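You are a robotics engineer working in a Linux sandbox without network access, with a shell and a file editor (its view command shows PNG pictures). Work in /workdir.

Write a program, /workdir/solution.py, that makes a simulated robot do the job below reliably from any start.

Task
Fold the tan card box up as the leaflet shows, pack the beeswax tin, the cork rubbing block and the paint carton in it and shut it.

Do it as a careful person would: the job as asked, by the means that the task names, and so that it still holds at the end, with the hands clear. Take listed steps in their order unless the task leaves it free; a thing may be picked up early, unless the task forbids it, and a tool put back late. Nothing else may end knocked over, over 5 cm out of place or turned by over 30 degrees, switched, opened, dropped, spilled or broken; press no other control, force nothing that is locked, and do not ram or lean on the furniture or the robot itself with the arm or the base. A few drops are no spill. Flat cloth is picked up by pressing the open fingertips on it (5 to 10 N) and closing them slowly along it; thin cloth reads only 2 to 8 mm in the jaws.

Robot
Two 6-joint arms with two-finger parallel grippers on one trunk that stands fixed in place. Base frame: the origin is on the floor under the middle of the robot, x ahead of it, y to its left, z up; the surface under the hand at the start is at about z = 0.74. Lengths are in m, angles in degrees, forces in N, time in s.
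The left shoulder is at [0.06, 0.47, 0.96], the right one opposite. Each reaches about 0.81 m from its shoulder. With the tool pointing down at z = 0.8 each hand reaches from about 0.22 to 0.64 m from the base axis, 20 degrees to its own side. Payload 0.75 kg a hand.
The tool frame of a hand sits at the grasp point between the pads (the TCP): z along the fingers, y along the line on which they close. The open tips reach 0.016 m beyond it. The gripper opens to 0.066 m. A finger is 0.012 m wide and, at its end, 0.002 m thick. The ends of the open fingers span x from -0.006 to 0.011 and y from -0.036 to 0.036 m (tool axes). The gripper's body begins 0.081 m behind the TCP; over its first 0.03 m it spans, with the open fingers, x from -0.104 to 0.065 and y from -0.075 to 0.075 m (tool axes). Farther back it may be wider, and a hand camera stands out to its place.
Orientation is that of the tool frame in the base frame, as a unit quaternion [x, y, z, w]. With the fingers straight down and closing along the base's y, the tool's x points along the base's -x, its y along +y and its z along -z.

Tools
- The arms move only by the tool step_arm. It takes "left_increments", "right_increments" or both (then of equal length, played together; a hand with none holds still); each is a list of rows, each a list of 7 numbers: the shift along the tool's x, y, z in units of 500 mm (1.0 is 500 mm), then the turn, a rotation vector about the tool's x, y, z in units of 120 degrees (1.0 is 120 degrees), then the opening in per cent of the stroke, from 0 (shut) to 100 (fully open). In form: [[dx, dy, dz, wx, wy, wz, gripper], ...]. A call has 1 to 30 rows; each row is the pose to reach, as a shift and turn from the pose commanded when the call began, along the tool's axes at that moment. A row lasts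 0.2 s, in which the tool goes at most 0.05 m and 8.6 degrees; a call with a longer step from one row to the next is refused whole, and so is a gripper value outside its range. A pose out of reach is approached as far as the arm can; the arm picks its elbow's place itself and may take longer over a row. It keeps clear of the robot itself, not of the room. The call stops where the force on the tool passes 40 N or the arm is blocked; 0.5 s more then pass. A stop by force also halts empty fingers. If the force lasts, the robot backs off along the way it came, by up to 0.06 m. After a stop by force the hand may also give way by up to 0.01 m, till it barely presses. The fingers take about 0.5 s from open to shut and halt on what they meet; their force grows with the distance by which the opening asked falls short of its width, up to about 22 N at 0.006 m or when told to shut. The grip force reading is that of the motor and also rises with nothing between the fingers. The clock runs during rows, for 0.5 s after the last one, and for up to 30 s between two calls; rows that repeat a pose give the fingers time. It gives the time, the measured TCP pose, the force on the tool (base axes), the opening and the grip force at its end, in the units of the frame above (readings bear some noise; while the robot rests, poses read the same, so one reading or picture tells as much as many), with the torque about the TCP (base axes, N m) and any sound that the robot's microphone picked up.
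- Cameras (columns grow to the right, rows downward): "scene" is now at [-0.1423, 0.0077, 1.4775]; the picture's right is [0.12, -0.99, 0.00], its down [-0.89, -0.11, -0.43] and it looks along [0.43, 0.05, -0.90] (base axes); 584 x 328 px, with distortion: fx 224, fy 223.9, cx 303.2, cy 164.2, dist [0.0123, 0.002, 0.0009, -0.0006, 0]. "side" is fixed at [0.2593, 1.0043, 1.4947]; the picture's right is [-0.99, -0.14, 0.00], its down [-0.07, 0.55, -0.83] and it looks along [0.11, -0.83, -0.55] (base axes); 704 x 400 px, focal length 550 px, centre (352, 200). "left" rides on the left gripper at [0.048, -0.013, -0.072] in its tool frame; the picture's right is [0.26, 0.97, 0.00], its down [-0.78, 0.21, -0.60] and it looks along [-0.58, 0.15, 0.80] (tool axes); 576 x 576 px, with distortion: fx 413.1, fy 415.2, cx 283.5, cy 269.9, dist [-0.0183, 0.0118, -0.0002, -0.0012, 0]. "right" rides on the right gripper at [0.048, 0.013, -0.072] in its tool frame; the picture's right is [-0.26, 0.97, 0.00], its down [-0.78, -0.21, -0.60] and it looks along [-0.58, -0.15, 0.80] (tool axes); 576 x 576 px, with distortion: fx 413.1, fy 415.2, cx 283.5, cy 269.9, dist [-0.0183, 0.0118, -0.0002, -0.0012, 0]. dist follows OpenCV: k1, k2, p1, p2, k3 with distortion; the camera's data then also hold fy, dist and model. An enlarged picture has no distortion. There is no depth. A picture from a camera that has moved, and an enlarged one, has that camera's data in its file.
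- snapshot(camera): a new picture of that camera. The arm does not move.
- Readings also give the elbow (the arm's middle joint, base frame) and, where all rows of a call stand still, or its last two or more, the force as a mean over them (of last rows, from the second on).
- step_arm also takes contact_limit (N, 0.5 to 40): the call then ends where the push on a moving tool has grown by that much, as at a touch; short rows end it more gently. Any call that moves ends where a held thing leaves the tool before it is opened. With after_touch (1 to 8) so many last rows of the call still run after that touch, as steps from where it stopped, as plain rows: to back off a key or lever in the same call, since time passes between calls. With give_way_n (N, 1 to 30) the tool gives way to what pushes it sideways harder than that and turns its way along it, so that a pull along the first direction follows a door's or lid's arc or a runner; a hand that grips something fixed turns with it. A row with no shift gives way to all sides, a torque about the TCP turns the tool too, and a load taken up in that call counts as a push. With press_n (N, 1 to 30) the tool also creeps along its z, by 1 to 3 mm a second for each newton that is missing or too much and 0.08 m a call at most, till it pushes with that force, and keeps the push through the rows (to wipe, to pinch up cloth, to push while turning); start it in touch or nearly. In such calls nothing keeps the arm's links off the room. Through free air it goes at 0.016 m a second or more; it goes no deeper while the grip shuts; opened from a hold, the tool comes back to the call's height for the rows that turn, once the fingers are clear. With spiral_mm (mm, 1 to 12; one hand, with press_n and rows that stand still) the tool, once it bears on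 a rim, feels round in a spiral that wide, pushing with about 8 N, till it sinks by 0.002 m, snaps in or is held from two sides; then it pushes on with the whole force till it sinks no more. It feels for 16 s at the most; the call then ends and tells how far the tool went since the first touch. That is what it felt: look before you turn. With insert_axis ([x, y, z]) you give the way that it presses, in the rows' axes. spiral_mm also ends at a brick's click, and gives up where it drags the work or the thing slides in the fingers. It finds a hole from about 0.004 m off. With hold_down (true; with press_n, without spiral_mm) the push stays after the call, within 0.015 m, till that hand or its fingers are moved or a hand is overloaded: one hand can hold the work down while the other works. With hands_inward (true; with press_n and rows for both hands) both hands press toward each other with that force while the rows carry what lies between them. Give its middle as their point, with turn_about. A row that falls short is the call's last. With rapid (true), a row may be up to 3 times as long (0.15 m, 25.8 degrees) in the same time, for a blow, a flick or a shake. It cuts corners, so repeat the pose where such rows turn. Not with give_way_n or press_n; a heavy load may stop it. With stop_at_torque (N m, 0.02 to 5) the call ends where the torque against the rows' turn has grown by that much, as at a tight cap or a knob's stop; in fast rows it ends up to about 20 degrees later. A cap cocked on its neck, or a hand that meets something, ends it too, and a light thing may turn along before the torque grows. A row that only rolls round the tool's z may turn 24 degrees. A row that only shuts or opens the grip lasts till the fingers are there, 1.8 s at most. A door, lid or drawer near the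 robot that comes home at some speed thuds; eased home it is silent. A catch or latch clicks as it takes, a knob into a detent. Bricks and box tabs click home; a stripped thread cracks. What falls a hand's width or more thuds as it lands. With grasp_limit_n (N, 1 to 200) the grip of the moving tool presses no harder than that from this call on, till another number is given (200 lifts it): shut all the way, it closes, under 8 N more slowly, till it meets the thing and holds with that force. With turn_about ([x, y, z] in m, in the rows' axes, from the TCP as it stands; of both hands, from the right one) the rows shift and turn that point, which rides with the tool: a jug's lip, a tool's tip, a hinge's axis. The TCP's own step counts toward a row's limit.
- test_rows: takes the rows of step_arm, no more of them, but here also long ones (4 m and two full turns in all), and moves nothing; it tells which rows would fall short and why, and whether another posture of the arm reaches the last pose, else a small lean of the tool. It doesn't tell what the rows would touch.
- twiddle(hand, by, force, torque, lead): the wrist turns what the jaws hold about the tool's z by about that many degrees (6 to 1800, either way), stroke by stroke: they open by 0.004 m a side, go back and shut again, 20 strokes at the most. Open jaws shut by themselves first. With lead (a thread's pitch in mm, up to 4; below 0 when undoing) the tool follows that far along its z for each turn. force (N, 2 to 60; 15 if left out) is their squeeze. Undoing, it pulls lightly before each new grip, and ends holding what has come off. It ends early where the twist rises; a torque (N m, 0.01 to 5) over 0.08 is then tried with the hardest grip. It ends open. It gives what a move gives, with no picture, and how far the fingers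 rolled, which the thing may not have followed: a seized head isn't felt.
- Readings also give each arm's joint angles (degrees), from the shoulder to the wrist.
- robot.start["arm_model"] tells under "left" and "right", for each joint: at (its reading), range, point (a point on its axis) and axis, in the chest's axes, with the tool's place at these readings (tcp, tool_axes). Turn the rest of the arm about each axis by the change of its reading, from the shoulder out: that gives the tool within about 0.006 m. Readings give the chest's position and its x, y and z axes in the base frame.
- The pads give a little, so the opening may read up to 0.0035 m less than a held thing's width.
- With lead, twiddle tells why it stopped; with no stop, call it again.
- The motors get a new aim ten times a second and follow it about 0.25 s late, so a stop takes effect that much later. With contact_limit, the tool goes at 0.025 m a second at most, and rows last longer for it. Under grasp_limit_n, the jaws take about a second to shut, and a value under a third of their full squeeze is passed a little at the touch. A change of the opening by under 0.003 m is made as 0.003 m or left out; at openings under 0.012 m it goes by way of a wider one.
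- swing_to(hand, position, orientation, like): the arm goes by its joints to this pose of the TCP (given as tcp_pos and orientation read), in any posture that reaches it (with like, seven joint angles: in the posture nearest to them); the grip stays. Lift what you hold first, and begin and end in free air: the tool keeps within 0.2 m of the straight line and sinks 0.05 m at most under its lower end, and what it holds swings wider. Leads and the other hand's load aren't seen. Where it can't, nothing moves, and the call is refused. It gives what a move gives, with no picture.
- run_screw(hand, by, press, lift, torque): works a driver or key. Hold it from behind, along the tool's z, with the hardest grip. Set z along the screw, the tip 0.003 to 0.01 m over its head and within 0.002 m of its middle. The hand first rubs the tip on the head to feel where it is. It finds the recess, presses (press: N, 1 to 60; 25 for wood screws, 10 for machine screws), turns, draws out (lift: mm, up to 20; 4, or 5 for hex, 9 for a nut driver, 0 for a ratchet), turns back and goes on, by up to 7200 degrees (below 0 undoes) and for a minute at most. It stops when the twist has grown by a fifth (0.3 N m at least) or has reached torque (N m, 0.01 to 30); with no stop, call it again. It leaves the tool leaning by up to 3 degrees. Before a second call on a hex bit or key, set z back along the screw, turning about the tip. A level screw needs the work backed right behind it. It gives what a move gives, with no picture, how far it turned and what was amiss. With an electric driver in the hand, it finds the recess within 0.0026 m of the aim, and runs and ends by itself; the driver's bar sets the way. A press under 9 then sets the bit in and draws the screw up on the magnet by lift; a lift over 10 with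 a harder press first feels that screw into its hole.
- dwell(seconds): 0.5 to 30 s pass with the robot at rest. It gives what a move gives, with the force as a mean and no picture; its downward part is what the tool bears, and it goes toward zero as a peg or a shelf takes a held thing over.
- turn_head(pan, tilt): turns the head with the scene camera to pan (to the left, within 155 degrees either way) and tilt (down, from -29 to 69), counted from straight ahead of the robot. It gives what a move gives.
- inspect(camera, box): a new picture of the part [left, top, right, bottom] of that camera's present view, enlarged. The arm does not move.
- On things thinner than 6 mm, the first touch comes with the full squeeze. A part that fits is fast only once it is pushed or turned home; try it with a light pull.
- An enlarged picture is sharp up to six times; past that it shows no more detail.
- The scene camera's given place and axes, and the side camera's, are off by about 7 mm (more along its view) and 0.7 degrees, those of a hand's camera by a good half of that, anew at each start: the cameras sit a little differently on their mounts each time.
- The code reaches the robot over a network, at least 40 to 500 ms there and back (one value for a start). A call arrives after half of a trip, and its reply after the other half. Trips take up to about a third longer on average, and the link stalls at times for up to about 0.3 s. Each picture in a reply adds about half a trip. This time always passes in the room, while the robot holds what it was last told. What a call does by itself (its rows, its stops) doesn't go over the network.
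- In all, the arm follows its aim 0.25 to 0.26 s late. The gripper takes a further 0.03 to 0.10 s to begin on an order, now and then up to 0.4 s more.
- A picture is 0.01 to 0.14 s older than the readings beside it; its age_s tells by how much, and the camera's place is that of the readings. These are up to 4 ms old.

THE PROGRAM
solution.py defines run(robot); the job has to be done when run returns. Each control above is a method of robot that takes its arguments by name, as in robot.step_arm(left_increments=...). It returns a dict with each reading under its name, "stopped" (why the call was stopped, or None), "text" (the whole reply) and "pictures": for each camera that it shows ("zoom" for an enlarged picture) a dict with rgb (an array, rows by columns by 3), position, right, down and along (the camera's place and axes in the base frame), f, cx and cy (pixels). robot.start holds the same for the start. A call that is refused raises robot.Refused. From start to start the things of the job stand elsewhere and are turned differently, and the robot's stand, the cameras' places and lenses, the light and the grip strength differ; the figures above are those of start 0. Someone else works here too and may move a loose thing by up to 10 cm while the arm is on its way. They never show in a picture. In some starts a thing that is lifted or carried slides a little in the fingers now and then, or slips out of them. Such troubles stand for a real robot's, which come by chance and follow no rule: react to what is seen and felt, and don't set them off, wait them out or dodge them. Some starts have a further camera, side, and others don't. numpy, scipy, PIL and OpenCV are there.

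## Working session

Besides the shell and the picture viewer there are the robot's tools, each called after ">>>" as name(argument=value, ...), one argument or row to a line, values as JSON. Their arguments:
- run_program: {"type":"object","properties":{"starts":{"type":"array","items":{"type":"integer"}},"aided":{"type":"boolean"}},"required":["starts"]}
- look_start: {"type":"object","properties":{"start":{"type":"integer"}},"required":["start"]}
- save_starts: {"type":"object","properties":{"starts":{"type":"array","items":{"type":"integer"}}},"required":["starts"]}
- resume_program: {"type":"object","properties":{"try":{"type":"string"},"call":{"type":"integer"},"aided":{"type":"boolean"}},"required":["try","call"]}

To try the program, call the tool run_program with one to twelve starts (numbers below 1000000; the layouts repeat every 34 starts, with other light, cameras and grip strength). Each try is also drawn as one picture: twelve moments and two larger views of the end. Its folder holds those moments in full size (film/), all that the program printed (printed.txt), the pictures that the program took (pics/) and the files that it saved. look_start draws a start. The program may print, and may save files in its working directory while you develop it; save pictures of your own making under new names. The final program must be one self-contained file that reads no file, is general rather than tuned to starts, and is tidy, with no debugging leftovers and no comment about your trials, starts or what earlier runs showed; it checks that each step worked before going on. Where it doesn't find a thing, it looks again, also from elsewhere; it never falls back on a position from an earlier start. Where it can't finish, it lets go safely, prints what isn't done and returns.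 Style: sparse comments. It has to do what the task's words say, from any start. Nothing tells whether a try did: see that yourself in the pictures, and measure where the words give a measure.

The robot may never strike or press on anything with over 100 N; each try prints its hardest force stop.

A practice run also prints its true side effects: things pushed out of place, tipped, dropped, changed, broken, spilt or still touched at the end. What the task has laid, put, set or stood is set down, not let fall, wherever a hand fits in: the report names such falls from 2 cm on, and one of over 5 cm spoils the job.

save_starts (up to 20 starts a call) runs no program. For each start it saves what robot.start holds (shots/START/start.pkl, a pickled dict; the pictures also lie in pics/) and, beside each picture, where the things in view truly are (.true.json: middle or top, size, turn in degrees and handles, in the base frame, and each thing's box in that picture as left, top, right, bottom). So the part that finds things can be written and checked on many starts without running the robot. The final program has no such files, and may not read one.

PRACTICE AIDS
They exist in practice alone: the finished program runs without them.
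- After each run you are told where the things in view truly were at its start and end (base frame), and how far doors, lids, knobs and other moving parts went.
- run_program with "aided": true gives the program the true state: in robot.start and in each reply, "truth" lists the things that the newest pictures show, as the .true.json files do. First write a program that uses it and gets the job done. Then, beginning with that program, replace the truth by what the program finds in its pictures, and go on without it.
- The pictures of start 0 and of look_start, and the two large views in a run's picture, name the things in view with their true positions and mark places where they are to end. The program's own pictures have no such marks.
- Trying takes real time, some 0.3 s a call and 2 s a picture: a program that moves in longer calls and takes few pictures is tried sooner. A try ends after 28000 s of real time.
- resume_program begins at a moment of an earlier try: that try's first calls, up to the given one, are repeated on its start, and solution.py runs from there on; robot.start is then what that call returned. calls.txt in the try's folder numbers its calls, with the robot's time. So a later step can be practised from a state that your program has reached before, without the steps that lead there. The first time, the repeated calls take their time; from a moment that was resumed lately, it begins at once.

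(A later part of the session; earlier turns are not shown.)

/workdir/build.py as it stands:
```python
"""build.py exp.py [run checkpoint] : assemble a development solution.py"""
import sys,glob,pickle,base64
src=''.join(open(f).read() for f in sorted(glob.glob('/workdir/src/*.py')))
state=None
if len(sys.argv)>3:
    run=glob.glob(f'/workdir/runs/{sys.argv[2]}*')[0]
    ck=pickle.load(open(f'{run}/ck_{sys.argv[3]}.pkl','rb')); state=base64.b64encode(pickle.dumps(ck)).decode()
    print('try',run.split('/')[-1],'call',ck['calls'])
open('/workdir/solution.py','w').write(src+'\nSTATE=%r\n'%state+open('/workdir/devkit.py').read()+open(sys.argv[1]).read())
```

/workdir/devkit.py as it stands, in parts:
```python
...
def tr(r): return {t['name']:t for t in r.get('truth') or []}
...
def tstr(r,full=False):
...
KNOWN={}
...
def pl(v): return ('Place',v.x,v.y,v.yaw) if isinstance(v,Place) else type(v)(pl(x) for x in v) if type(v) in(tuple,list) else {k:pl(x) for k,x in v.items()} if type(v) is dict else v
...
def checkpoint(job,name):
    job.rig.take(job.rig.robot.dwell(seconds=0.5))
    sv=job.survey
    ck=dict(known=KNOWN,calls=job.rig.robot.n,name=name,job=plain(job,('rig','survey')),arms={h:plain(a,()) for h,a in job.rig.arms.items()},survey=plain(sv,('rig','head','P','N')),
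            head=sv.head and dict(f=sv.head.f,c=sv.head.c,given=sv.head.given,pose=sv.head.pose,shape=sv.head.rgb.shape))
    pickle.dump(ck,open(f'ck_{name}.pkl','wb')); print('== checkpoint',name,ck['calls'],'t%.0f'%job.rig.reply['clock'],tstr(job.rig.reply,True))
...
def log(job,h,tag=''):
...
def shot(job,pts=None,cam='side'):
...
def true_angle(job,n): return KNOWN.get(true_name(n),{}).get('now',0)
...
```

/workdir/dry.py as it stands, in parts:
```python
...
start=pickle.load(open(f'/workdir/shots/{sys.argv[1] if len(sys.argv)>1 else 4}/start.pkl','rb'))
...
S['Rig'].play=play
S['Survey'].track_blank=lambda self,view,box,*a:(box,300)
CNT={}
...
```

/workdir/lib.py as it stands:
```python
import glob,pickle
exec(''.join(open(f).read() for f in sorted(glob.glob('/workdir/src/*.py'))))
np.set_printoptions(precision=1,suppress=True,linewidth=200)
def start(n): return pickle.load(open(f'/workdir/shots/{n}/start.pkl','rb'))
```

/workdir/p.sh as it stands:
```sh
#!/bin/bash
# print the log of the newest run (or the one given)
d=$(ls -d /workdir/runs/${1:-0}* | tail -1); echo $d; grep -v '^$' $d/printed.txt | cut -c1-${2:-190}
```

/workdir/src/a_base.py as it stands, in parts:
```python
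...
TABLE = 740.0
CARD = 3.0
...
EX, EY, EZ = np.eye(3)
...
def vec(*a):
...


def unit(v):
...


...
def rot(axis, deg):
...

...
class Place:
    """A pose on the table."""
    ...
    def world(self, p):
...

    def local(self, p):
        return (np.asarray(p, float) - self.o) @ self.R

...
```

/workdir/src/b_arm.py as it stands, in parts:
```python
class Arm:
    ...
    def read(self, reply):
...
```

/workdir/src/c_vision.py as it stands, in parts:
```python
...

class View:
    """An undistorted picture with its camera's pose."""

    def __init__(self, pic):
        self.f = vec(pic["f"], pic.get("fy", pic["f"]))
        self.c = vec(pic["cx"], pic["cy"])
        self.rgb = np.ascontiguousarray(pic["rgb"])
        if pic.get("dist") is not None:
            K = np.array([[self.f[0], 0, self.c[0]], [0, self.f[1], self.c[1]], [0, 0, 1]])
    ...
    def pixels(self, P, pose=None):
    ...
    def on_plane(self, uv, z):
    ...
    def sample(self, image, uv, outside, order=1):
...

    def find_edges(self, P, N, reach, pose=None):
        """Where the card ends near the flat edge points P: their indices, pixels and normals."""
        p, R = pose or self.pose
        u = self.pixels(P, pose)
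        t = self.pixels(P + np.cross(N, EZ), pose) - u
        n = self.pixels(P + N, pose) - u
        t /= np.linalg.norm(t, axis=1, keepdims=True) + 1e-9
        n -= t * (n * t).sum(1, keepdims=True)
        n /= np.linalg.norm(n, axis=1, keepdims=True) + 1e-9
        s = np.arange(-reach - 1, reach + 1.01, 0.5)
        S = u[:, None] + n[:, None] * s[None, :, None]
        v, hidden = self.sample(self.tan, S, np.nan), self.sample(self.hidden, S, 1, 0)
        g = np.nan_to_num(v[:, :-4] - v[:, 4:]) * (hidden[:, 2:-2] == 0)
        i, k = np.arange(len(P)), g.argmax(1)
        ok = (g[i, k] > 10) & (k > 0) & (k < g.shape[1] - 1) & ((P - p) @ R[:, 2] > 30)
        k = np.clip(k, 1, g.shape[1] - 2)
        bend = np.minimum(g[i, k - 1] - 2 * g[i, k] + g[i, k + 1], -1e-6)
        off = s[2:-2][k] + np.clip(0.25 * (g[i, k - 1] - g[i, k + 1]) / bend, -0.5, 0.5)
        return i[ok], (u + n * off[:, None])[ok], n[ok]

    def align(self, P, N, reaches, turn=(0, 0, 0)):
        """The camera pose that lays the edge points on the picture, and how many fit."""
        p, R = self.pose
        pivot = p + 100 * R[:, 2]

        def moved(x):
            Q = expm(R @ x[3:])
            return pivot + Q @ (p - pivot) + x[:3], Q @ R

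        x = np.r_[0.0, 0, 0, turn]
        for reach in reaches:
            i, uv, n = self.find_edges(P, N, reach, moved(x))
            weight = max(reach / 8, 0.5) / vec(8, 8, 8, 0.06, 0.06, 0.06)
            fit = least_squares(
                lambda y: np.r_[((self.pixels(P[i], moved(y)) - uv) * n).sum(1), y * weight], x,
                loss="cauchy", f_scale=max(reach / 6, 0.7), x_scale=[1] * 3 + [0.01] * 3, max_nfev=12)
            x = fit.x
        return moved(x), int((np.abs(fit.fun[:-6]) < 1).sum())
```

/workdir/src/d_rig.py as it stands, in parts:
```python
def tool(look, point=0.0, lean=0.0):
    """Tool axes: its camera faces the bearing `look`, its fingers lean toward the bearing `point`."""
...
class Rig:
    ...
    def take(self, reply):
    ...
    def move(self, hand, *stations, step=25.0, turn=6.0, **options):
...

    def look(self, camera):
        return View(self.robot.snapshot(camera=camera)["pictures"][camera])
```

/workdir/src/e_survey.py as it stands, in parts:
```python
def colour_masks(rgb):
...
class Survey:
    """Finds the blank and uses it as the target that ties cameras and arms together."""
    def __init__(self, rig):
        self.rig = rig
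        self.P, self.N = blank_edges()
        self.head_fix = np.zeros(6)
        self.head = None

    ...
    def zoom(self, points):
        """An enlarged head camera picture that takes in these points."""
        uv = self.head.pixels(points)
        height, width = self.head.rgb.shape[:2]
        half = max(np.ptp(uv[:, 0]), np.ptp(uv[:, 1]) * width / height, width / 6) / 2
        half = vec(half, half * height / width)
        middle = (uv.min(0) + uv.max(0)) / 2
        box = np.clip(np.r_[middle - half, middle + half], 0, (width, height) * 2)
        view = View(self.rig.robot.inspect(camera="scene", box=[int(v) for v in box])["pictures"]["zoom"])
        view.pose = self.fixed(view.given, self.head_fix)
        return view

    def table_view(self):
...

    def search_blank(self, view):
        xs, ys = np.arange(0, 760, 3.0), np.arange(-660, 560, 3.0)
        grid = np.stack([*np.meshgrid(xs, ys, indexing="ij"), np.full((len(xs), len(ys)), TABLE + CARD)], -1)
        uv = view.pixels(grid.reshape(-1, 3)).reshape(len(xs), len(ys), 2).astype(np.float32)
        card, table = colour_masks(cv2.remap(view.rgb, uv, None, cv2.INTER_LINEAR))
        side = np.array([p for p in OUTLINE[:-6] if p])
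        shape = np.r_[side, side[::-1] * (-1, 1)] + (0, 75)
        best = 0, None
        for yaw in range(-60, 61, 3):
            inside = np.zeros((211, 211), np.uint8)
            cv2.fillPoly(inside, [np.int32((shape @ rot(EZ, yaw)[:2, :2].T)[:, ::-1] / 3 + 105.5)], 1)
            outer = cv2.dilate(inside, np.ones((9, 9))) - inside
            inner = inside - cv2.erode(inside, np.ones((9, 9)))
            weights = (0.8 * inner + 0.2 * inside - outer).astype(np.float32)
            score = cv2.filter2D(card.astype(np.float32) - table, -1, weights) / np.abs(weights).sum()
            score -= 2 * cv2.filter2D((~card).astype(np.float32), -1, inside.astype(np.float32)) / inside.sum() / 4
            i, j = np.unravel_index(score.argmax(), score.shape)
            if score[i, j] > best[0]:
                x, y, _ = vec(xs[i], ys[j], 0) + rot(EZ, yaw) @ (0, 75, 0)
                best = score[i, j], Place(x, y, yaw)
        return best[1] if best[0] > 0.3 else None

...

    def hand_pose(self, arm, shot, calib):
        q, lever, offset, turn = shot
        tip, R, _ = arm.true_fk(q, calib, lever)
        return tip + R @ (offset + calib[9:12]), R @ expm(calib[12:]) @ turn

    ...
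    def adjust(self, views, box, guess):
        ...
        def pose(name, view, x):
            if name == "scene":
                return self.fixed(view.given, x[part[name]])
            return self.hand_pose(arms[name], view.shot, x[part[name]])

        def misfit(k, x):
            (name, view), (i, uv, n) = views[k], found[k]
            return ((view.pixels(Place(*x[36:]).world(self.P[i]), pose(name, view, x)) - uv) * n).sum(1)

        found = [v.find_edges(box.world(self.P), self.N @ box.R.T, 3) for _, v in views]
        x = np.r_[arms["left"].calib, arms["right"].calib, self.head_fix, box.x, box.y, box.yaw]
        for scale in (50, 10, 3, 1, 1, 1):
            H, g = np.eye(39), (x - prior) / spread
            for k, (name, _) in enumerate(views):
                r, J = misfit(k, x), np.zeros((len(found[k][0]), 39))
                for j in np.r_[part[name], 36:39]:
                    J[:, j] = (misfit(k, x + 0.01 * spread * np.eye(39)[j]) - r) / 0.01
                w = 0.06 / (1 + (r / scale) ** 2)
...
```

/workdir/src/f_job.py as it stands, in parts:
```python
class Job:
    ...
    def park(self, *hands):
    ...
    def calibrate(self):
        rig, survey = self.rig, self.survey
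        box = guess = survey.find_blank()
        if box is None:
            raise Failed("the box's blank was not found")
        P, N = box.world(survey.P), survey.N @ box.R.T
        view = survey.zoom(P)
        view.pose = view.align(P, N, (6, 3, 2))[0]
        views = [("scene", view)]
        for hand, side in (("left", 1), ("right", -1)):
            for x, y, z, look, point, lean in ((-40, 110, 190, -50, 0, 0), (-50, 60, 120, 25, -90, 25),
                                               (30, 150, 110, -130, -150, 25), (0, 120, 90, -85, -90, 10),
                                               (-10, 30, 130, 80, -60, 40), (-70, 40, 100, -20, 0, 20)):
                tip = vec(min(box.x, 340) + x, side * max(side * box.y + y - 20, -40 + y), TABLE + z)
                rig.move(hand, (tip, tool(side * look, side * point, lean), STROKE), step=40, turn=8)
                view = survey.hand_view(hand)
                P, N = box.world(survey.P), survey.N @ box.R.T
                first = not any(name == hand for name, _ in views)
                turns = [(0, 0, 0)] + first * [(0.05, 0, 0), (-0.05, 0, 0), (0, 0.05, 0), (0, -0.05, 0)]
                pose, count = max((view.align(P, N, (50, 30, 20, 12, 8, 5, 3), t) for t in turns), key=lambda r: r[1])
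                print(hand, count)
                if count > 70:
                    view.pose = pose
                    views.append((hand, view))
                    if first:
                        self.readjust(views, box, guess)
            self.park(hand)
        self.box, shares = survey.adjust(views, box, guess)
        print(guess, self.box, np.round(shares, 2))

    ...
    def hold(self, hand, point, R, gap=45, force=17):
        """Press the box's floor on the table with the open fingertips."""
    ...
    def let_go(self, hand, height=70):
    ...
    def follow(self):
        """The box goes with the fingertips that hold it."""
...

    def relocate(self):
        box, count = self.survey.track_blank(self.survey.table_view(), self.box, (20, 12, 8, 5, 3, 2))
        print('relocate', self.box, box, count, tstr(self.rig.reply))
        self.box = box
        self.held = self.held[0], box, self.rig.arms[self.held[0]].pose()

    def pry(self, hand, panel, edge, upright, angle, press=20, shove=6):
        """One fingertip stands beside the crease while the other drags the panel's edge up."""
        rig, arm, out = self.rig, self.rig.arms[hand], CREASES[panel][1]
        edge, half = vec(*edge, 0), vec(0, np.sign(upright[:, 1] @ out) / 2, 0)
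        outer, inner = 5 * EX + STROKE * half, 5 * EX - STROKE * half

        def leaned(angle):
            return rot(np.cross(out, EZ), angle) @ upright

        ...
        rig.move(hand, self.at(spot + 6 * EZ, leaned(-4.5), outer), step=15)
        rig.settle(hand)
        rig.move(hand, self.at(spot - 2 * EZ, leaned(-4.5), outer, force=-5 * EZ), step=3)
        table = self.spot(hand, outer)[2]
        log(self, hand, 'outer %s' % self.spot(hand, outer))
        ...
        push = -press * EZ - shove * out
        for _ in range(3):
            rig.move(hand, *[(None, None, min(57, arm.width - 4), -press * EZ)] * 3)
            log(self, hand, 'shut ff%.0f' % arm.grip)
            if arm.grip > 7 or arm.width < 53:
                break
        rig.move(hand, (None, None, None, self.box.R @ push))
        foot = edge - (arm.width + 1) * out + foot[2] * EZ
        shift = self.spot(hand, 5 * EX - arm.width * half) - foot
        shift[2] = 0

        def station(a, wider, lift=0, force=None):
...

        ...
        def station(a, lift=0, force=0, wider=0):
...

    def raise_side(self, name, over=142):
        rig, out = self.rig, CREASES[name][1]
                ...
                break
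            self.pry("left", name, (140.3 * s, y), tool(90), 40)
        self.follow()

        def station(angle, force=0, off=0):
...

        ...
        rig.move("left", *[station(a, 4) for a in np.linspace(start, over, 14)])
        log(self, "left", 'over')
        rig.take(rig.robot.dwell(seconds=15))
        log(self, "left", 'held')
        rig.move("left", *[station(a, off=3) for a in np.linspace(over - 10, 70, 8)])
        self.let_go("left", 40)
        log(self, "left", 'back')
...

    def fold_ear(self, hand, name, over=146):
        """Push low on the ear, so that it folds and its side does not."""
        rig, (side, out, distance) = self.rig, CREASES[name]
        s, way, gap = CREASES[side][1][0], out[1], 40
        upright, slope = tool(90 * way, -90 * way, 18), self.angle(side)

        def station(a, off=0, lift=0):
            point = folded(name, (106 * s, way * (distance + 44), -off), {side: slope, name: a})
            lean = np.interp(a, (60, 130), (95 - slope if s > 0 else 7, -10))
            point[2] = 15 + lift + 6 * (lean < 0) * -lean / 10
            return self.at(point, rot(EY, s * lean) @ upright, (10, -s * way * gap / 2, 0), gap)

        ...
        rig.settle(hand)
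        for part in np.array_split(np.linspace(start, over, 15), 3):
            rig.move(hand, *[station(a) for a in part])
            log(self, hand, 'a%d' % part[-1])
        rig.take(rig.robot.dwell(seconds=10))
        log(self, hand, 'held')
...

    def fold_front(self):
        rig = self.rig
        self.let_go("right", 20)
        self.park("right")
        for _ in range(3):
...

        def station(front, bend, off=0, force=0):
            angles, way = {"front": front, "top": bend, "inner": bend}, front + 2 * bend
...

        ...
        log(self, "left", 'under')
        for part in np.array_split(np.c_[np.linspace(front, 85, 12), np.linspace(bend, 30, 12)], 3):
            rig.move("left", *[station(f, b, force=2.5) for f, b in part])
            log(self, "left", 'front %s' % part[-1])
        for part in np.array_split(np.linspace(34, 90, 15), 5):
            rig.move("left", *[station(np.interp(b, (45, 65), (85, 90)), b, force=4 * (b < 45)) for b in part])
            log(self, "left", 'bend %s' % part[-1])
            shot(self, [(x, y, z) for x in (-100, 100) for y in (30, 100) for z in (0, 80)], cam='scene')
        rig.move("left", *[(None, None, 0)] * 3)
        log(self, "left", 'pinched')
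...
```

View /workdir/m.png

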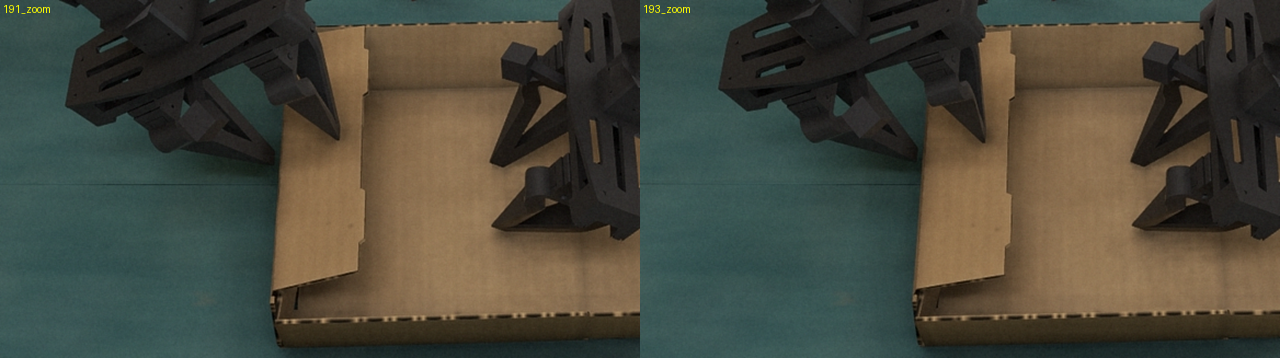

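```bash
cd /workdir && cat > src/c_box.py <<'E'


def mirrored(half):
    return half + [(-x, y) for x, y in half[::-1]]


# Each panel's parent, the way it points on the flat blank, and how far out its crease lies.
CREASES = {
    "front": ("floor", EY, 86.6), "top": ("front", EY, 135.5), "inner": ("top", EY, 142.4),
    "back": ("floor", -EY, 86.6), "lid": ("back", -EY, 135.5), "flap": ("lid", -EY, 298.5)}
PANELS = {
    "floor": mirrored([(91.5, -86.6), (91.5, 86.6)]),
    "front": mirrored([(93, 86.6), (93, 135.5)]),
    "top": mirrored([(88.7, 135.5), (88.4, 142.4)]),
    "inner": mirrored([(88.4, 142.4), (86, 188.7), (68, 188.7), (66, 191.7), (35, 191.7), (33, 188.7)]),
    "back": mirrored([(93, -135.5), (93, -86.6)]),
    "lid": mirrored([(87.3, -298), (87.3, -135.5)]),
    "flap": mirrored([(70.5, -337.5), (82, -298)])}
for _name, _s in (("far", 1), ("near", -1)):
    for _part, _crease, _outline in (
            ("side", ("floor", _s * EX, 91.5), [(91.5, -83.3), (140.3, -83.3), (140.3, 83.3), (91.5, 83.3)]),
            ("front ear", (_name + " side", EY, 83.3),
             [(95, 83.3), (138.3, 83.3), (138.3, 123), (128.7, 142.7), (95, 142.7)]),
            ("back ear", (_name + " side", -EY, 83.3),
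             [(95, -139), (128.3, -139), (138.3, -119.3), (138.3, -83.3), (95, -83.3)]),
            ("wing", ("lid", _s * EX, 87), [(87, -290), (127.7, -274.3), (127.7, -185.3), (117, -166),
                                            (110, -156), (103, -148), (95, -142.6), (87, -141.7)])):
        CREASES[_name + " " + _part] = _crease
        PANELS[_name + " " + _part] = [(_s * x, y) for x, y in _outline][::_s]
SLOTS = [[(s * 32.7, 82), (s * 69, 82), (s * 69, 77.3), (s * 32.7, 77.3)][::s] for s in (1, -1)]


def folded(panel, points, angles):
    """Where points of the flat blank lie once the creases have these angles."""
    p = np.asarray(points, float)
    while panel in CREASES:
        parent, out, distance = CREASES[panel]
        crease = out * distance + EZ * CARD / 2
        p = (p - crease) @ rot(np.cross(out, EZ), angles.get(panel, 0)).T + crease
        panel = parent
    return p


def rim(outline, z, step=4):
    """Points along a counterclockwise outline, and its direction there."""
    points, ways = [], []
    for a, b in zip(outline, outline[1:] + outline[:1]):
        a, d = vec(*a, z), vec(*b, z) - (*a, z)
        n = int(np.linalg.norm(d) / step)
        points += [a + d * (k + 0.5) / n for k in range(n)]
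        ways += [unit(d)] * n
    return np.array(points), np.array(ways)


def covers(panel, points, margin=0.0):
    outline = np.float32(PANELS[panel])
    return np.array([cv2.pointPolygonTest(outline, (float(x), float(y)), True) > margin for x, y, _ in points])


def blank_edges():
    """Points, directions and outward normals of the flat blank's cut edges."""
    P, T = map(np.vstack, zip(*(rim(outline, CARD) for outline in [*PANELS.values(), *SLOTS])))
    N = np.cross(T, EZ)
    free = ~np.any([covers(panel, P + 3.5 * N, -0.5) for panel in PANELS], 0)
    free |= (np.abs(P[:, 1] - 79.6) < 3) & (np.abs(P[:, 0]) < 80)
    return np.array([P[free], T[free], N[free]])


def folded_rim(panel, angles, z):
    P, T = rim(PANELS[panel], z)
    moved = folded(panel, P, angles)
    return moved, folded(panel, P + T, angles) - moved


def slabs(angles):
    return [folded(panel, [(x, y, z) for x, y in outline for z in (0, CARD)], angles)
            for panel, outline in PANELS.items()]


def hidden_by_card(eye, points, angles):
    """Which points of the box frame can't be seen from there for the box's own panels."""
    hidden = np.zeros(len(points), bool)
    for panel in PANELS:
        origin, *ends = folded(panel, np.vstack([0 * EZ, np.eye(3)]) + EZ * CARD / 2, angles)
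        e, p = (eye - origin) @ (ends - origin).T, (points - origin) @ (ends - origin).T
        through = np.flatnonzero((p[:, 2] * e[2] < 0) & (np.abs(p[:, 2]) > CARD))
        if len(through):
            p = p[through]
            hidden[through] |= covers(panel, p + (e - p) * p[:, 2:] / (p[:, 2:] - e[2]), -1.5)
    return hidden
E
python3 - <<'E'
s=open('/workdir/src/a_base.py').read()
s=s.replace('''    def local(self, p):''','''    def edges(self, edges):
        return self.world(edges[0]), edges[1] @ self.R.T, edges[2] @ self.R.T

    def local(self, p):''')
open('/workdir/src/a_base.py','w').write(s)
s=open('/workdir/src/c_vision.py').read()
s=s[s.index('class View'):]
s='\n\n'+s
s=s.replace('''    def find_edges(self, P, N, reach, pose=None):
        """Where the card ends near the flat edge points P: their indices, pixels and normals."""
        p, R = pose or self.pose
        u = self.pixels(P, pose)
        t = self.pixels(P + np.cross(N, EZ), pose) - u
        n = self.pixels(P + N, pose) - u
        t /= np.linalg.norm(t, axis=1, keepdims=True) + 1e-9
        n -= t * (n * t).sum(1, keepdims=True)
        n /= np.linalg.norm(n, axis=1, keepdims=True) + 1e-9
''','''    def across(self, edges, pose=None):
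        """The pixels of edge points, and the edges' normals in the picture."""
        P, T, N = edges
        u = self.pixels(P, pose)
        t = self.pixels(P + T, pose) - u
        n = self.pixels(P + N, pose) - u
        t /= np.linalg.norm(t, axis=1, keepdims=True) + 1e-9
        n -= t * (n * t).sum(1, keepdims=True)
        return u, n / (np.linalg.norm(n, axis=1, keepdims=True) + 1e-9)

    def silhouette(self, box, angles, skip=()):
        """The edges, in the box frame, at which the folded box stands out against the table."""
        mask = np.zeros(self.tan.shape, np.uint8)
        for slab in slabs(angles):
            cv2.fillConvexPoly(mask, cv2.convexHull(np.int32(self.pixels(box.world(slab)) * 16)), 1, shift=4)
        P, T = map(np.vstack, zip(*(folded_rim(panel, angles, z) for panel in PANELS if panel not in skip
                                    for z in (0, CARD))))
        N = np.cross(T, P - box.local(self.pose[0]))
        N /= np.linalg.norm(N, axis=1, keepdims=True)
        edges = np.array([np.r_[P, P], np.r_[T, T], np.r_[N, -N]])
        u, n = self.across(box.edges(edges))
        free = [self.sample(mask, u + n * k, 1, 0) == 0 for k in (1.6, 3, 5)]
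        return edges[:, np.all(free, 0)]

    def find_edges(self, edges, reach, pose=None):
        """Where the card ends near these edge points: their indices, pixels and normals."""
        (p, R), P = pose or self.pose, edges[0]
        u, n = self.across(edges, pose)
''')
s=s.replace("def align(self, P, N, reaches","def align(self, edges, reaches").replace("self.find_edges(P, N, reach, moved(x))","self.find_edges(edges, reach, moved(x))").replace("self.pixels(P[i], moved(y))","self.pixels(edges[0][i], moved(y))")
open('/workdir/src/c_vision.py','w').write(s)
s=open('/workdir/src/e_survey.py').read()
s=s.replace("self.P, self.N = blank_edges()","self.blank = blank_edges()")
old=s[s.index("    def search_blank("):s.index("    def hand_pose(")]
new='''    def search(self, view, angles, near=None):
        """The rough place at which the box's shape best explains the picture."""
        xs, ys = np.arange(0, 760, 3.0), np.arange(-660, 560, 3.0)
        grid = np.stack([*np.meshgrid(xs, ys, indexing="ij"), np.full((len(xs), len(ys)), TABLE)], -1)
        uv = view.pixels(grid.reshape(-1, 3)).reshape(len(xs), len(ys), 2).astype(np.float32)
        card, table = (m.astype(np.float32) for m in colour_masks(cv2.remap(view.rgb, uv, None, cv2.INTER_LINEAR)))
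        near, reach, swing = (near, 130, 30) if near else (Place(335, 0, 0), 260, 60)
        far = np.linalg.norm(grid - near.o, axis=2) > reach
        best, parts = (-1, None), slabs(angles)
        for yaw in near.yaw + np.arange(-swing, swing + 1, 3):
            inside = np.zeros((251, 251), np.uint8)
            for slab in parts:
                shadow = view.on_plane(view.pixels(Place(near.x, near.y, yaw).world(slab)), TABLE) - near.o
                cv2.fillConvexPoly(inside, cv2.convexHull(np.int32(shadow[:, 1::-1] / 3 + 125.5)), 1)
            outer = np.float32(cv2.dilate(inside, np.ones((9, 9))) - inside)
            inner = np.float32(inside - cv2.erode(inside, np.ones((9, 9))))
            score = cv2.filter2D(card - table, -1, 0.3 * inner / inner.sum() + 0.2 * np.float32(inside) / inside.sum())
            score += cv2.filter2D(table - 0.5 * card, -1, 0.5 * outer / outer.sum()) - far
            i, j = np.unravel_index(score.argmax(), score.shape)
            if score[i, j] > best[0]:
                best = score[i, j], Place(xs[i], ys[j], yaw)
        return best[1]

    def track(self, view, box, angles, skip=(), reaches=(8, 5, 3, 2)):
        """The box's place from its outline, and the share of the outline in view that fits."""
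        x, edges = vec(box.x, box.y, box.yaw), view.silhouette(box, angles, skip)
        for reach in reaches:
            i, uv, n = view.find_edges(Place(*x).edges(edges), reach)
            if len(i) < 30:
                return box, 0
            fit = least_squares(lambda y: ((view.pixels(Place(*y).world(edges[0, i])) - uv) * n).sum(1), x,
                                loss="cauchy", f_scale=max(reach / 5, 0.7))
            x = fit.x
        shown = view.sample(view.hidden, view.pixels(Place(*x).world(edges[0])), 1, 0) == 0
        return Place(*x), np.sum(np.abs(fit.fun) < 1.2) / max(shown.sum(), 60)

    def find_blank(self):
        view = self.table_view()
        box, share = self.track(view, self.search(view, {}), {})
        return box if share > 0.4 else None

'''
s=s.replace(old,new)
s=s.replace("Place(*x[36:]).world(self.P[i])","Place(*x[36:]).world(self.blank[0, i])").replace("v.find_edges(box.world(self.P), self.N @ box.R.T, 3)","v.find_edges(box.edges(self.blank), 3)")
open('/workdir/src/e_survey.py','w').write(s)
s=open('/workdir/src/f_job.py').read()
s=s.replace('''        P, N = box.world(survey.P), survey.N @ box.R.T
        view = survey.zoom(P)
        view.pose = view.align(P, N, (6, 3, 2))[0]''','''        edges = box.edges(survey.blank)
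        view = survey.zoom(edges[0])
        view.pose = view.align(edges, (6, 3, 2))[0]''')
s=s.replace("                P, N = box.world(survey.P), survey.N @ box.R.T\n","").replace("view.align(P, N, (50,","view.align(edges, (50,")
old=s[s.index("    def relocate("):s.index("    def pry(")]
new='''    def relocate(self):
        angles = {name: self.angle(name) for name in CREASES}
        view = self.survey.zoom(self.box.world(np.vstack(slabs(angles))) * 1.0)
        angles = {name: self.angle(name) for name in CREASES}
        record(self, view, angles)
        box, share = self.survey.track(view, self.box, angles, (), (20, 12, 8, 5, 3, 2))
        print('relocate', self.box, box, '%.2f' % share, tstr(self.rig.reply))
        self.box = box
        self.held = self.held[0], box, self.rig.arms[self.held[0]].pose()

'''
s=s.replace(old,new)
open('/workdir/src/f_job.py','w').write(s)
s=open('/workdir/devkit.py').read()
s=s.replace("('rig','head','P','N')","('rig','head','blank')")
s+='''
NREC=[0]
def record(job,view,angles=None,tag=''):
    NREC[0]+=1
    pickle.dump(dict(jpg=cv2.imencode('.png',view.rgb)[1],f=view.f,c=view.c,pose=view.pose,box=pl(job.box),angles={n:true_angle(job,n) for n in CREASES},truth=dict(KNOWN),seen=list(tr(job.rig.robot.last)),tag=tag),open('view%02d.pkl'%NREC[0],'wb'))
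'''
open('/workdir/devkit.py','w').write(s)
s=open('/workdir/dry.py').read()
s=s.replace("S['Survey'].track_blank=lambda self,view,box,*a:(box,300)","S['Survey'].track=lambda self,view,box,*a:(box,0.9)\nS['record']=lambda *a,**k:None")
open('/workdir/dry.py','w').write(s)
s=open('/workdir/src/e_survey.py').read()
s=s.replace("half = max(np.ptp(uv[:, 0]), np.ptp(uv[:, 1]) * width / height, width / 6) / 2","half = max(np.ptp(uv[:, 0]) + 12, (np.ptp(uv[:, 1]) + 12) * width / height, width / 6) / 2")
open('/workdir/src/e_survey.py','w').write(s)
E
cat > t10.py <<'E'
from lib import *
import time,json
E=blank_edges(); print(E.shape)
for n in range(34):
    st=start(n); v=View(st['pictures']['scene'])
    big=dict(st['pictures']['scene']); 
    sv=Survey(None); t=time.time()
    g=sv.search(v,{}); b,share=sv.track(v,g,{},(),(4,3,2))
    T=[x for x in json.load(open(f'shots/{n}/pics/000_scene.true.json'))['things'] if x['name']=='tan card box']
    if T: T=T[0]; print(n,'%.0f %.0f %.1f|%.2f'%(b.x-T['centre'][0]*1000,b.y-T['centre'][1]*1000,(b.yaw-T['yaw'])%360-180,share),end='   ')
print(time.time()-t)
E
python3 t10.py
```

```text
(3, 443, 3)
0 6 9 0.4|0.82   1 5 -6 -0.3|1.01   2 2 -1 -0.4|0.76   3 18 -1 0.6|0.73   4 -2 7 -0.3|1.00   5 15 11 -0.3|0.93   6 -10 -5 0.9|0.81   7 11 -2 0.1|0.79   8 2 -2 -0.3|0.79   9 20 -7 0.9|0.89   10 12 -5 0.3|0.82   11 -4 5 1.2|0.87   12 13 -2 -0.3|0.74   13 4 -3 -0.7|0.93   14 8 3 -0.1|0.84   15 4 -13 -1.1|0.81   16 10 -2 -0.4|0.79   17 -12 7 -0.3|1.00   18 7 -2 0.5|0.95   19 10 11 0.0|0.65   20 -2 4 -0.0|0.99   21 -4 2 -1.0|1.00   22 2 -1 0.1|0.94   23 16 -6 -0.5|0.73   24 15 -2 0.1|0.99   25 2 -17 -0.6|0.79   26 2 -2 0.3|0.89   27 -0 5 -0.3|0.74   28 5 7 0.3|1.00   29 2 1 -0.9|0.88   30 5 5 -0.2|0.76   31 7 5 0.2|1.01   32 14 10 -0.2|0.81   33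 -13 8 -0.1|0.82   0.7080130577087402
```

```bash
cd /workdir && python3 - <<'E'
s=open('src/f_job.py').read()
s=s.replace("def raise_side(self, name, over=142):","def raise_side(self, name, over=146):")
s=s.replace('''            self.pry("left", name, (140.3 * s, y), tool(90), 40)
        self.follow()
''','''            self.pry("left", name, (140.3 * s, y), tool(90), 40)
            self.relocate()
''')
s=s.replace('''        log(self, "left", 'over')
        rig.take(rig.robot.dwell(seconds=15))
''','''        log(self, "left", 'over')
        rig.insist("left", self.box.R @ rot(EY, -s * over) @ EZ, 4)
        log(self, "left", 'insisted')
        rig.take(rig.robot.dwell(seconds=12))
''')
s=s.replace("(95 - slope if s > 0 else 7, -10))","(95 - slope if s > 0 else 7, -22))").replace("point[2] = 15 + lift + 6 * (lean < 0) * -lean / 10","point[2] = 14 + lift + max(0, -lean) * 0.2\n            gap = np.interp(a, (90, 125), (40, 12))").replace("s, way, gap = CREASES[side][1][0], out[1], 40","s, way = CREASES[side][1][0], out[1]")
old=s[s.index('        self.let_go("right", 20)\n        self.park'):s.index("        def station(front, bend")]
new='''        for _ in range(3):
            if self.angle("top") + self.angle("inner") + 2 * self.angle("front") > 7:
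                break
            self.pry("left", "inner", (0, 188.7), tool(0), 45)
            self.relocate()

'''
s=s.replace(old,new)
s=s.replace("np.linspace(front, 85, 12), np.linspace(bend, 30, 12)], 3)","np.linspace(front, 88, 12), np.linspace(bend, 18, 12)], 1)")
s=s.replace("np.array_split(np.linspace(34, 90, 15), 5)","np.array_split(np.linspace(22, 90, 18), 6)")
s=s.replace("station(np.interp(b, (45, 65), (85, 90)), b","station(90, b")
s=s.replace("            shot(self, [(x, y, z) for x in (-100, 100) for y in (30, 100) for z in (0, 80)], cam='scene')\n","")
s=s.replace('''        for part in np.array_split(np.linspace(start, over, 15), 3):
            rig.move(hand, *[station(a) for a in part])
            log(self, hand, 'a%d' % part[-1])
''','''        rig.move(hand, *[station(a) for a in np.linspace(start, over, 15)])
''')
open('src/f_job.py','w').write(s)
s=open('src/d_rig.py').read()
s=s.replace('''    def look(self, camera):''','''    def insist(self, hand, way, force):
        """Against a load: push on by what the hand is still short of its goal."""
        arm = self.arms[hand]
        goal, extra = arm.goal, 0
        for _ in range(3):
            self.take(self.robot.dwell(seconds=1))
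            short = (goal[0] - arm.pose()[0]) @ way
            if short < 1 or extra > 5:
                break
            extra += min(short, 4)
            self.move(hand, (goal[0] + extra * way, None, None, force * way))
        arm.goal = goal

    def look(self, camera):''')
open('src/d_rig.py','w').write(s)
E
cat > exp.py <<'E'
def experiment(job,at):
    rig=job.rig
    job.let_go('right',20)
    job.hold('right',(0,-40),tool(-90,90,33)); job.relocate()
    job.raise_side('near side'); job.raise_side('far side'); job.park('left'); job.relocate(); checkpoint(job,'sides')
    job.fold_ear('left','near front ear'); job.fold_ear('left','far front ear'); job.park('left'); job.relocate(); checkpoint(job,'ears')
    job.fold_front(); job.park('left'); job.relocate(); checkpoint(job,'front')
E
python3 build.py exp.py 028 A && python3 dry.py 7
```

```text
try 028_start7 call 42
dry ok, 31 lines
 ! {'ldeck': 12} experiment:947 raise_side:779
```

>>> resume_program(
  try="028_start7",
  call=42,
  aided=true,
)

```text
start 7: the program ran to its end; ended at 144 s after 44 calls; force stops 1, the hardest at 40 N; side effects: kit is still touched; picture: runs/035_start7/film.png
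truly, at the start (base frame, m): tan card box middle [0.382, -0.002, 0.741], turned -179.0 degrees; beeswax tin middle [0.594, -0.267, 0.75], turned 9.0 degrees; tan card box inside top [0.382, -0.004, 0.743], turned -179.0 degrees; cork rubbing block middle [0.614, -0.112, 0.75], turned 108.0 degrees; paint carton middle [0.589, 0.057, 0.75], turned -151.0 degrees; tan card box front wall middle [0.38, 0.109, 0.741], turned to -0.0 degrees (shut 90.0, open 0.0); tan card box wall top middle [0.38, 0.137, 0.741], turned to -0.0 degrees (shut 90.0, open 0.0); tan card box right front ear middle [0.264, 0.108, 0.741], turned to -0.0 degrees (shut 90.0, open 0.0); tan card box right side middle [0.266, -0.005, 0.741], turned to 0.0 degrees (shut 90.0, open 0.0); tan card box inner wall middle [0.379, 0.164, 0.741], turned to -0.0 degrees (shut 90.0, open 0.0); tan card box left front ear middle [0.496, 0.112, 0.741], turned to -0.0 degrees (shut 90.0, open 0.0); tan card box left side middle [0.499, 0.0, 0.741], turned to 0.0 degrees (shut 90.0, open 0.0); tan card box back wall middle [0.385, -0.114, 0.741], turned to -0.0 degrees (shut 90.0, open 0.0); tan card box right lid wing middle [0.281, -0.225, 0.741], turned to 0.0 degrees (shut 90.0, open 0.0); tan card box right back ear middle [0.269, -0.115, 0.741], turned to 0.0 degrees (shut 90.0, open 0.0); tan card box lid middle [0.387, -0.22, 0.741], turned to 0.0 degrees (shut 90.0, open 0.0)
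truly, at the end (base frame, m): tan card box middle [0.381, 0.047, 0.741], turned -179.0 degrees; beeswax tin middle [0.594, -0.267, 0.75], turned 9.0 degrees; tan card box inside top [0.381, 0.045, 0.743], turned -179.0 degrees; cork rubbing block middle [0.614, -0.112, 0.75], turned 108.0 degrees; paint carton middle [0.589, 0.057, 0.75], turned -151.0 degrees; tan card box left front ear middle [0.495, 0.161, 0.742], turned to 0.7 degrees (shut 90.0, open 0.0); tan card box back wall middle [0.382, -0.065, 0.741], turned to 0.0 degrees (shut 90.0, open 0.0); tan card box left side middle [0.497, 0.048, 0.742], turned to 1.2 degrees (shut 90.0, open 0.0); tan card box right side middle [0.288, 0.045, 0.766], turned to 87.2 degrees (shut 90.0, open 0.0); tan card box right back ear middle [0.284, -0.065, 0.766], turned to -12.6 degrees (shut 90.0, open 0.0); tan card box front wall middle [0.379, 0.158, 0.742], turned to 0.6 degrees (shut 90.0, open 0.0); tan card box left back ear middle [0.498, -0.063, 0.742], turned to 0.5 degrees (shut 90.0, open 0.0); tan card box wall top middle [0.379, 0.186, 0.742], turned to -0.0 degrees (shut 90.0, open 0.0); tan card box inner wall middle [0.379, 0.213, 0.742], turned to -0.0 degrees (shut 90.0, open 0.0); tan card box lid middle [0.384, -0.171, 0.742], turned to -0.0 degrees (shut 90.0, open 0.0); tan card box right front ear middle [0.28, 0.157, 0.766], turned to -12.7 degrees (shut 90.0, open 0.0)
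truly, parts that move: tan card box front wall turns from 90 (shut) to 0 (open) degrees: -0 at the start, -0 to 0.6 on the way, 0.6 at the end; tan card box wall top turns from 90 (shut) to 0 (open) degrees: -0 at the start, -0 to -0 on the way, -0 at the end; tan card box right front ear turns from 90 (shut) to 0 (open) degrees: -0 at the start, -27.9 to 0.1 on the way, -12.7 at the end; tan card box right side turns from 90 (shut) to 0 (open) degrees: 0 at the start, 0 to 146.5 on the way, 87.2 at the end; tan card box inner wall turns from 90 (shut) to 0 (open) degrees: -0 at the start, -0 to -0 on the way, -0 at the end; tan card box left front ear turns from 90 (shut) to 0 (open) degrees: -0 at the start, -0 to 0.7 on the way, 0.7 at the end; tan card box left side turns from 90 (shut) to 0 (open) degrees: 0 at the start, 0 to 1.2 on the way, 1.2 at the end; tan card box back wall turns from 90 (shut) to 0 (open) degrees: -0 at the start, -0 to 0.1 on the way, 0 at the end
    71.1] miss [ 1.7 -1.2 -0.9] w65.9 F [  7. -10.  -3.] box=381,46,741,0 RS=17
relocate (383.3, 39.1, 0.4 deg) (384.7, 38.6, -0.1 deg) 0.91 
under l goal [-109.2   60.     3.4] miss [ 1.4 -0.3 -0.1] w65.6 F [ 7. -8. -2.] 
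over l goal [-30.1  60.   32.4] miss [-3.6  0.2  2.1] w65.9 F [-12.  11.  14.] box=382,46,741,0 RS=139 RFE=-7 RBE=-7
insisted l goal [-30.1  60.   32.4] miss [-1.3  0.2 -0.9] w65.9 F [-12.  12.  11.] RS=145 RFE=-24 RBE=-24
held l goal [-30.1  60.   32.4] miss [-0.4 -0.2 -1.4] w65.9 F [-8.  6. 10.] RS=146 RFE=-28 RBE=-28
back l goal [-77.9  61.8  83.1] miss [-1.9  2.3 -1.4] w65.9 F [-1.  3. -6.] RS=87 RFE=-13 RBE=-13
outer [143.1  60.1   0.1] l goal [109.9  65.    0.6] miss [0.3 0.1 2.1] w65.8 F [-14.  12.  10.] 
shut ff14 l goal [109.8  65.    0.6] miss [0.5 0.4 0.9] w61.3 F [ 0.  3. 19.] 
FAILED stopped in row 2 (right hand): the force on the tool passed its limit at 40 N (the reading ['experiment:947', 'raise_side:763', 'pry:720'] box=381,47,741,1 LS=1 LFE=1 FW=1
```

```bash
cd /workdir && ./p.sh | cut -c1-170 | sed -E 's/ goal \[[^]]*\]//' | head -44
```

```text
/workdir/runs/035_start7
relocate (382.9, 39.5, 0.3 deg) (383.3, 39.1, 0.4 deg) 0.92 box=380,46,741,1
outer [-143.5   60.7    0.2] l miss [-0.7  0.5  2.2] w65.9 F [-6.  7. 13.] box=380,47,741,1
shut ff10 l miss [0.1 1.3 0.9] w60.5 F [-1.  2. 20.] 
up ff9 l miss [-1.5 -0.7  0.3] w53.4 F [-18.  11.  23.] box=381,47,741,0 RS=36
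off l miss [ 1.7 -1.2 -0.9] w65.9 F [  7. -10.  -3.] box=381,46,741,0 RS=17
relocate (383.3, 39.1, 0.4 deg) (384.7, 38.6, -0.1 deg) 0.91 
under l miss [ 1.4 -0.3 -0.1] w65.6 F [ 7. -8. -2.] 
over l miss [-3.6  0.2  2.1] w65.9 F [-12.  11.  14.] box=382,46,741,0 RS=139 RFE=-7 RBE=-7
insisted l miss [-1.3  0.2 -0.9] w65.9 F [-12.  12.  11.] RS=145 RFE=-24 RBE=-24
held l miss [-0.4 -0.2 -1.4] w65.9 F [-8.  6. 10.] RS=146 RFE=-28 RBE=-28
back l miss [-1.9  2.3 -1.4] w65.9 F [-1.  3. -6.] RS=87 RFE=-13 RBE=-13
outer [143.1  60.1   0.1] l miss [0.3 0.1 2.1] w65.8 F [-14.  12.  10.] 
shut ff14 l miss [0.5 0.4 0.9] w61.3 F [ 0.  3. 19.] 
FAILED stopped in row 2 (right hand): the force on the tool passed its limit at 40 N (the reading ['experiment:947', 'raise_side:763', 'pry:720'] box=381,47,741,1 LS=1 LF
```

```bash
cd /workdir && tail -3 runs/035_start7/calls.txt | cut -c1-300; python3 - <<'E'
import pickle,numpy as np
np.set_printoptions(precision=1,suppress=True,linewidth=200)
for r in ('035','029'):
  R=pickle.load(open(f'runs/{r}_start7/rec.pkl','rb'))
  for x in R:
    if x['h']=='right': print(r,x['tip'],np.degrees(x['q']).round(),'err',np.degrees(x['aim']-x['q']).round(2),'F',x['w'][:3],'way',x['way'])
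E
```

```text
84 142.7 s step_arm
85 143.6 s step_arm
86 144.4 s step_arm
035 [382.7  13.8 767.7] [ 50.  44.  82.  37.  33. 113.] err [-0.1 -1.6  0.3  0.   0.3 -0.2] F [ 7.5 10.2 -5.7] way [-0.6 -1.   1.  -1.   1.   1. ]
035 [384.7  -1.4 827. ] [ 47.  36.  86.  40.  36. 110.] err [-0.1 -1.5  0.3  0.3 -0.  -0.2] F [ 7.4  9.  -2.6] way [-1. -1.  1.  1.  1. -1.]
035 [384.   -2.4 747.4] [ 47.  45.  86.  48.  30. 100.] err [ 0.   0.5 -0.1  1.1 -0.8 -1.1] F [-7.5 -7.   4.9] way [-0.5  1.  -1.   1.  -1.  -1. ]
035 [385.5  -1.8 747.5] [ 47.  45.  86.  48.  29. 100.] err [ 0.1 -0.7  0.4  1.1 -0.5 -1.1] F [ 0.8 -0.1 -1.9] way [ 0.1  0.1  0.1  1.  -1.  -1. ]
035 [386.    0.2 751.6] [47. 45. 86. 49. 29. 99.] err [ 0.1 -1.9  0.7  0.6 -0.1 -0.2] F [ 6.5  5.8 -5.3] way [ 0.6 -1.   1.   1.   0.3 -1. ]
035 [384.6   0.6 751.2] [47. 45. 86. 49. 29. 99.] err [ 0.1  0.1  0.7  0.8 -0.  -0.8] F [-2.1 -2.3  2.3] way [ 0.9  0.4  1.   1.   1.  -0.9]
035 [381.9  -1.8 743.7] [47. 45. 87. 50. 29. 98.] err [ 0.1  2.2  0.9 -0.1 -0.8 -0.4] F [-2.2 -6.2 18.4] way [ 0.3  1.   0.2  1.  -1.  -1. ]
035 [381.9  -1.5 743.7] [47. 45. 87. 51. 29. 97.] err [ 0.6  2.2  1.4 -0.5 -0.2  0.1] F [ 5.7  2.3 18.4] way [ 0.4  1.   1.   1.  -1.  -1. ]
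035 [382.8  -2.1 743.7] [47. 45. 87. 50. 29. 98.] err [-0.   2.1  1.  -0.3 -0.3 -0.6] F [ 2.1  2.1 17.6] way [ 0.1  1.   0.   1.  -0.7 -1. ]
035 [382.8  -2.3 743.7] [47. 45. 87. 50. 29. 98.] err [-0.6  2.1  0.9 -0.  -0.7 -0.9] F [-11.2  -7.   16.5] way [-0.3  1.  -1.   1.   0.3 -1. ]
029 [383.5  14.3 768.3] [ 50.  44.  81.  37.  33. 113.] err [-0.2 -1.7  0.6  0.6  0.2 -0.7] F [ 7.5 10.1 -6. ] way [-0.6 -1.   1.  -1.   1.   1. ]
029 [384.5  -0.9 827. ] [ 47.  36.  86.  40.  36. 110.] err [-0.2 -1.5  0.3  0.5  0.2 -0.3] F [ 7.4  9.  -2.6] way [-1. -1.  1.  1.  1. -1.]
029 [385.1  -3.  747.8] [ 47.  45.  86.  48.  30. 100.] err [ 0.   0.6 -0.2  1.2 -0.6 -1.2] F [-7.4 -7.   5. ] way [-1.  1. -1.  1. -1. -1.]
029 [385.6  -1.3 748.2] [47. 45. 86. 49. 29. 99.] err [ 0.2 -0.   0.2  0.4 -0.4 -0.6] F [-1.5 -2.4  1.3] way [ 0.1  0.6 -0.3  1.  -1.  -1. ]
029 [384.5  -0.5 748.2] [47. 45. 86. 49. 29. 99.] err [ 0.2 -1.3  0.6  0.7 -0.2 -0.6] F [ 6.   4.7 -4.4] way [ 1.  -0.3  0.7  1.   0.4 -1. ]
029 [383.6   0.8 751.6] [47. 45. 87. 49. 29. 98.] err [ 0.1 -1.8  0.6  0.2 -0.   0.1] F [ 8.   8.4 -6.6] way [ 1. -1.  1.  1.  1. -1.]
029 [380.7  -2.2 743.6] [47. 45. 87. 50. 29. 98.] err [ 0.   2.4  0.6 -0.3 -0.6 -0.3] F [-6.1 -9.1 21.8] way [ 0.5  1.  -0.5  1.  -1.  -1. ]
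029 [380.7  -2.  743.6] [47. 45. 87. 51. 29. 97.] err [ 0.7  2.2  1.4 -0.5 -0.   0.1] F [ 5.4  0.8 19.6] way [ 0.7  1.   1.   1.  -1.  -1. ]
029 [381.3  -2.6 743.6] [47. 45. 87. 51. 29. 97.] err [ 0.1  2.1  1.1 -0.4 -0.4 -0.4] F [-0.7 -3.3 19.3] way [ 0.5  1.   0.3  1.  -1.  -1. ]
029 [381.4  -2.7 743.5] [47. 45. 87. 51. 29. 97.] err [-0.5  2.1  0.9 -0.3 -0.8 -0.5] F [-7.3 -6.5 18.4] way [ 0.4  1.  -0.9  1.  -0.7 -1. ]
029 [382.   -1.5 743.8] [47. 45. 87. 50. 29. 97.] err [-0.1  2.2  0.8 -0.6  0.2 -0.1] F [-2.7  1.  13.4] way [-0.1  1.  -1.   0.6  1.   1. ]
```

```bash
cd /workdir && cat > solution.py <<'E'
def run(robot):
    print(robot.start['text'][:1500])
    for k in ('right_tcp_pos','right_contact_force','right_torque','left_contact_force','stopped'): print(k,robot.start[k])
    print('\n'*1500)
E
```

```text
(no output)
```

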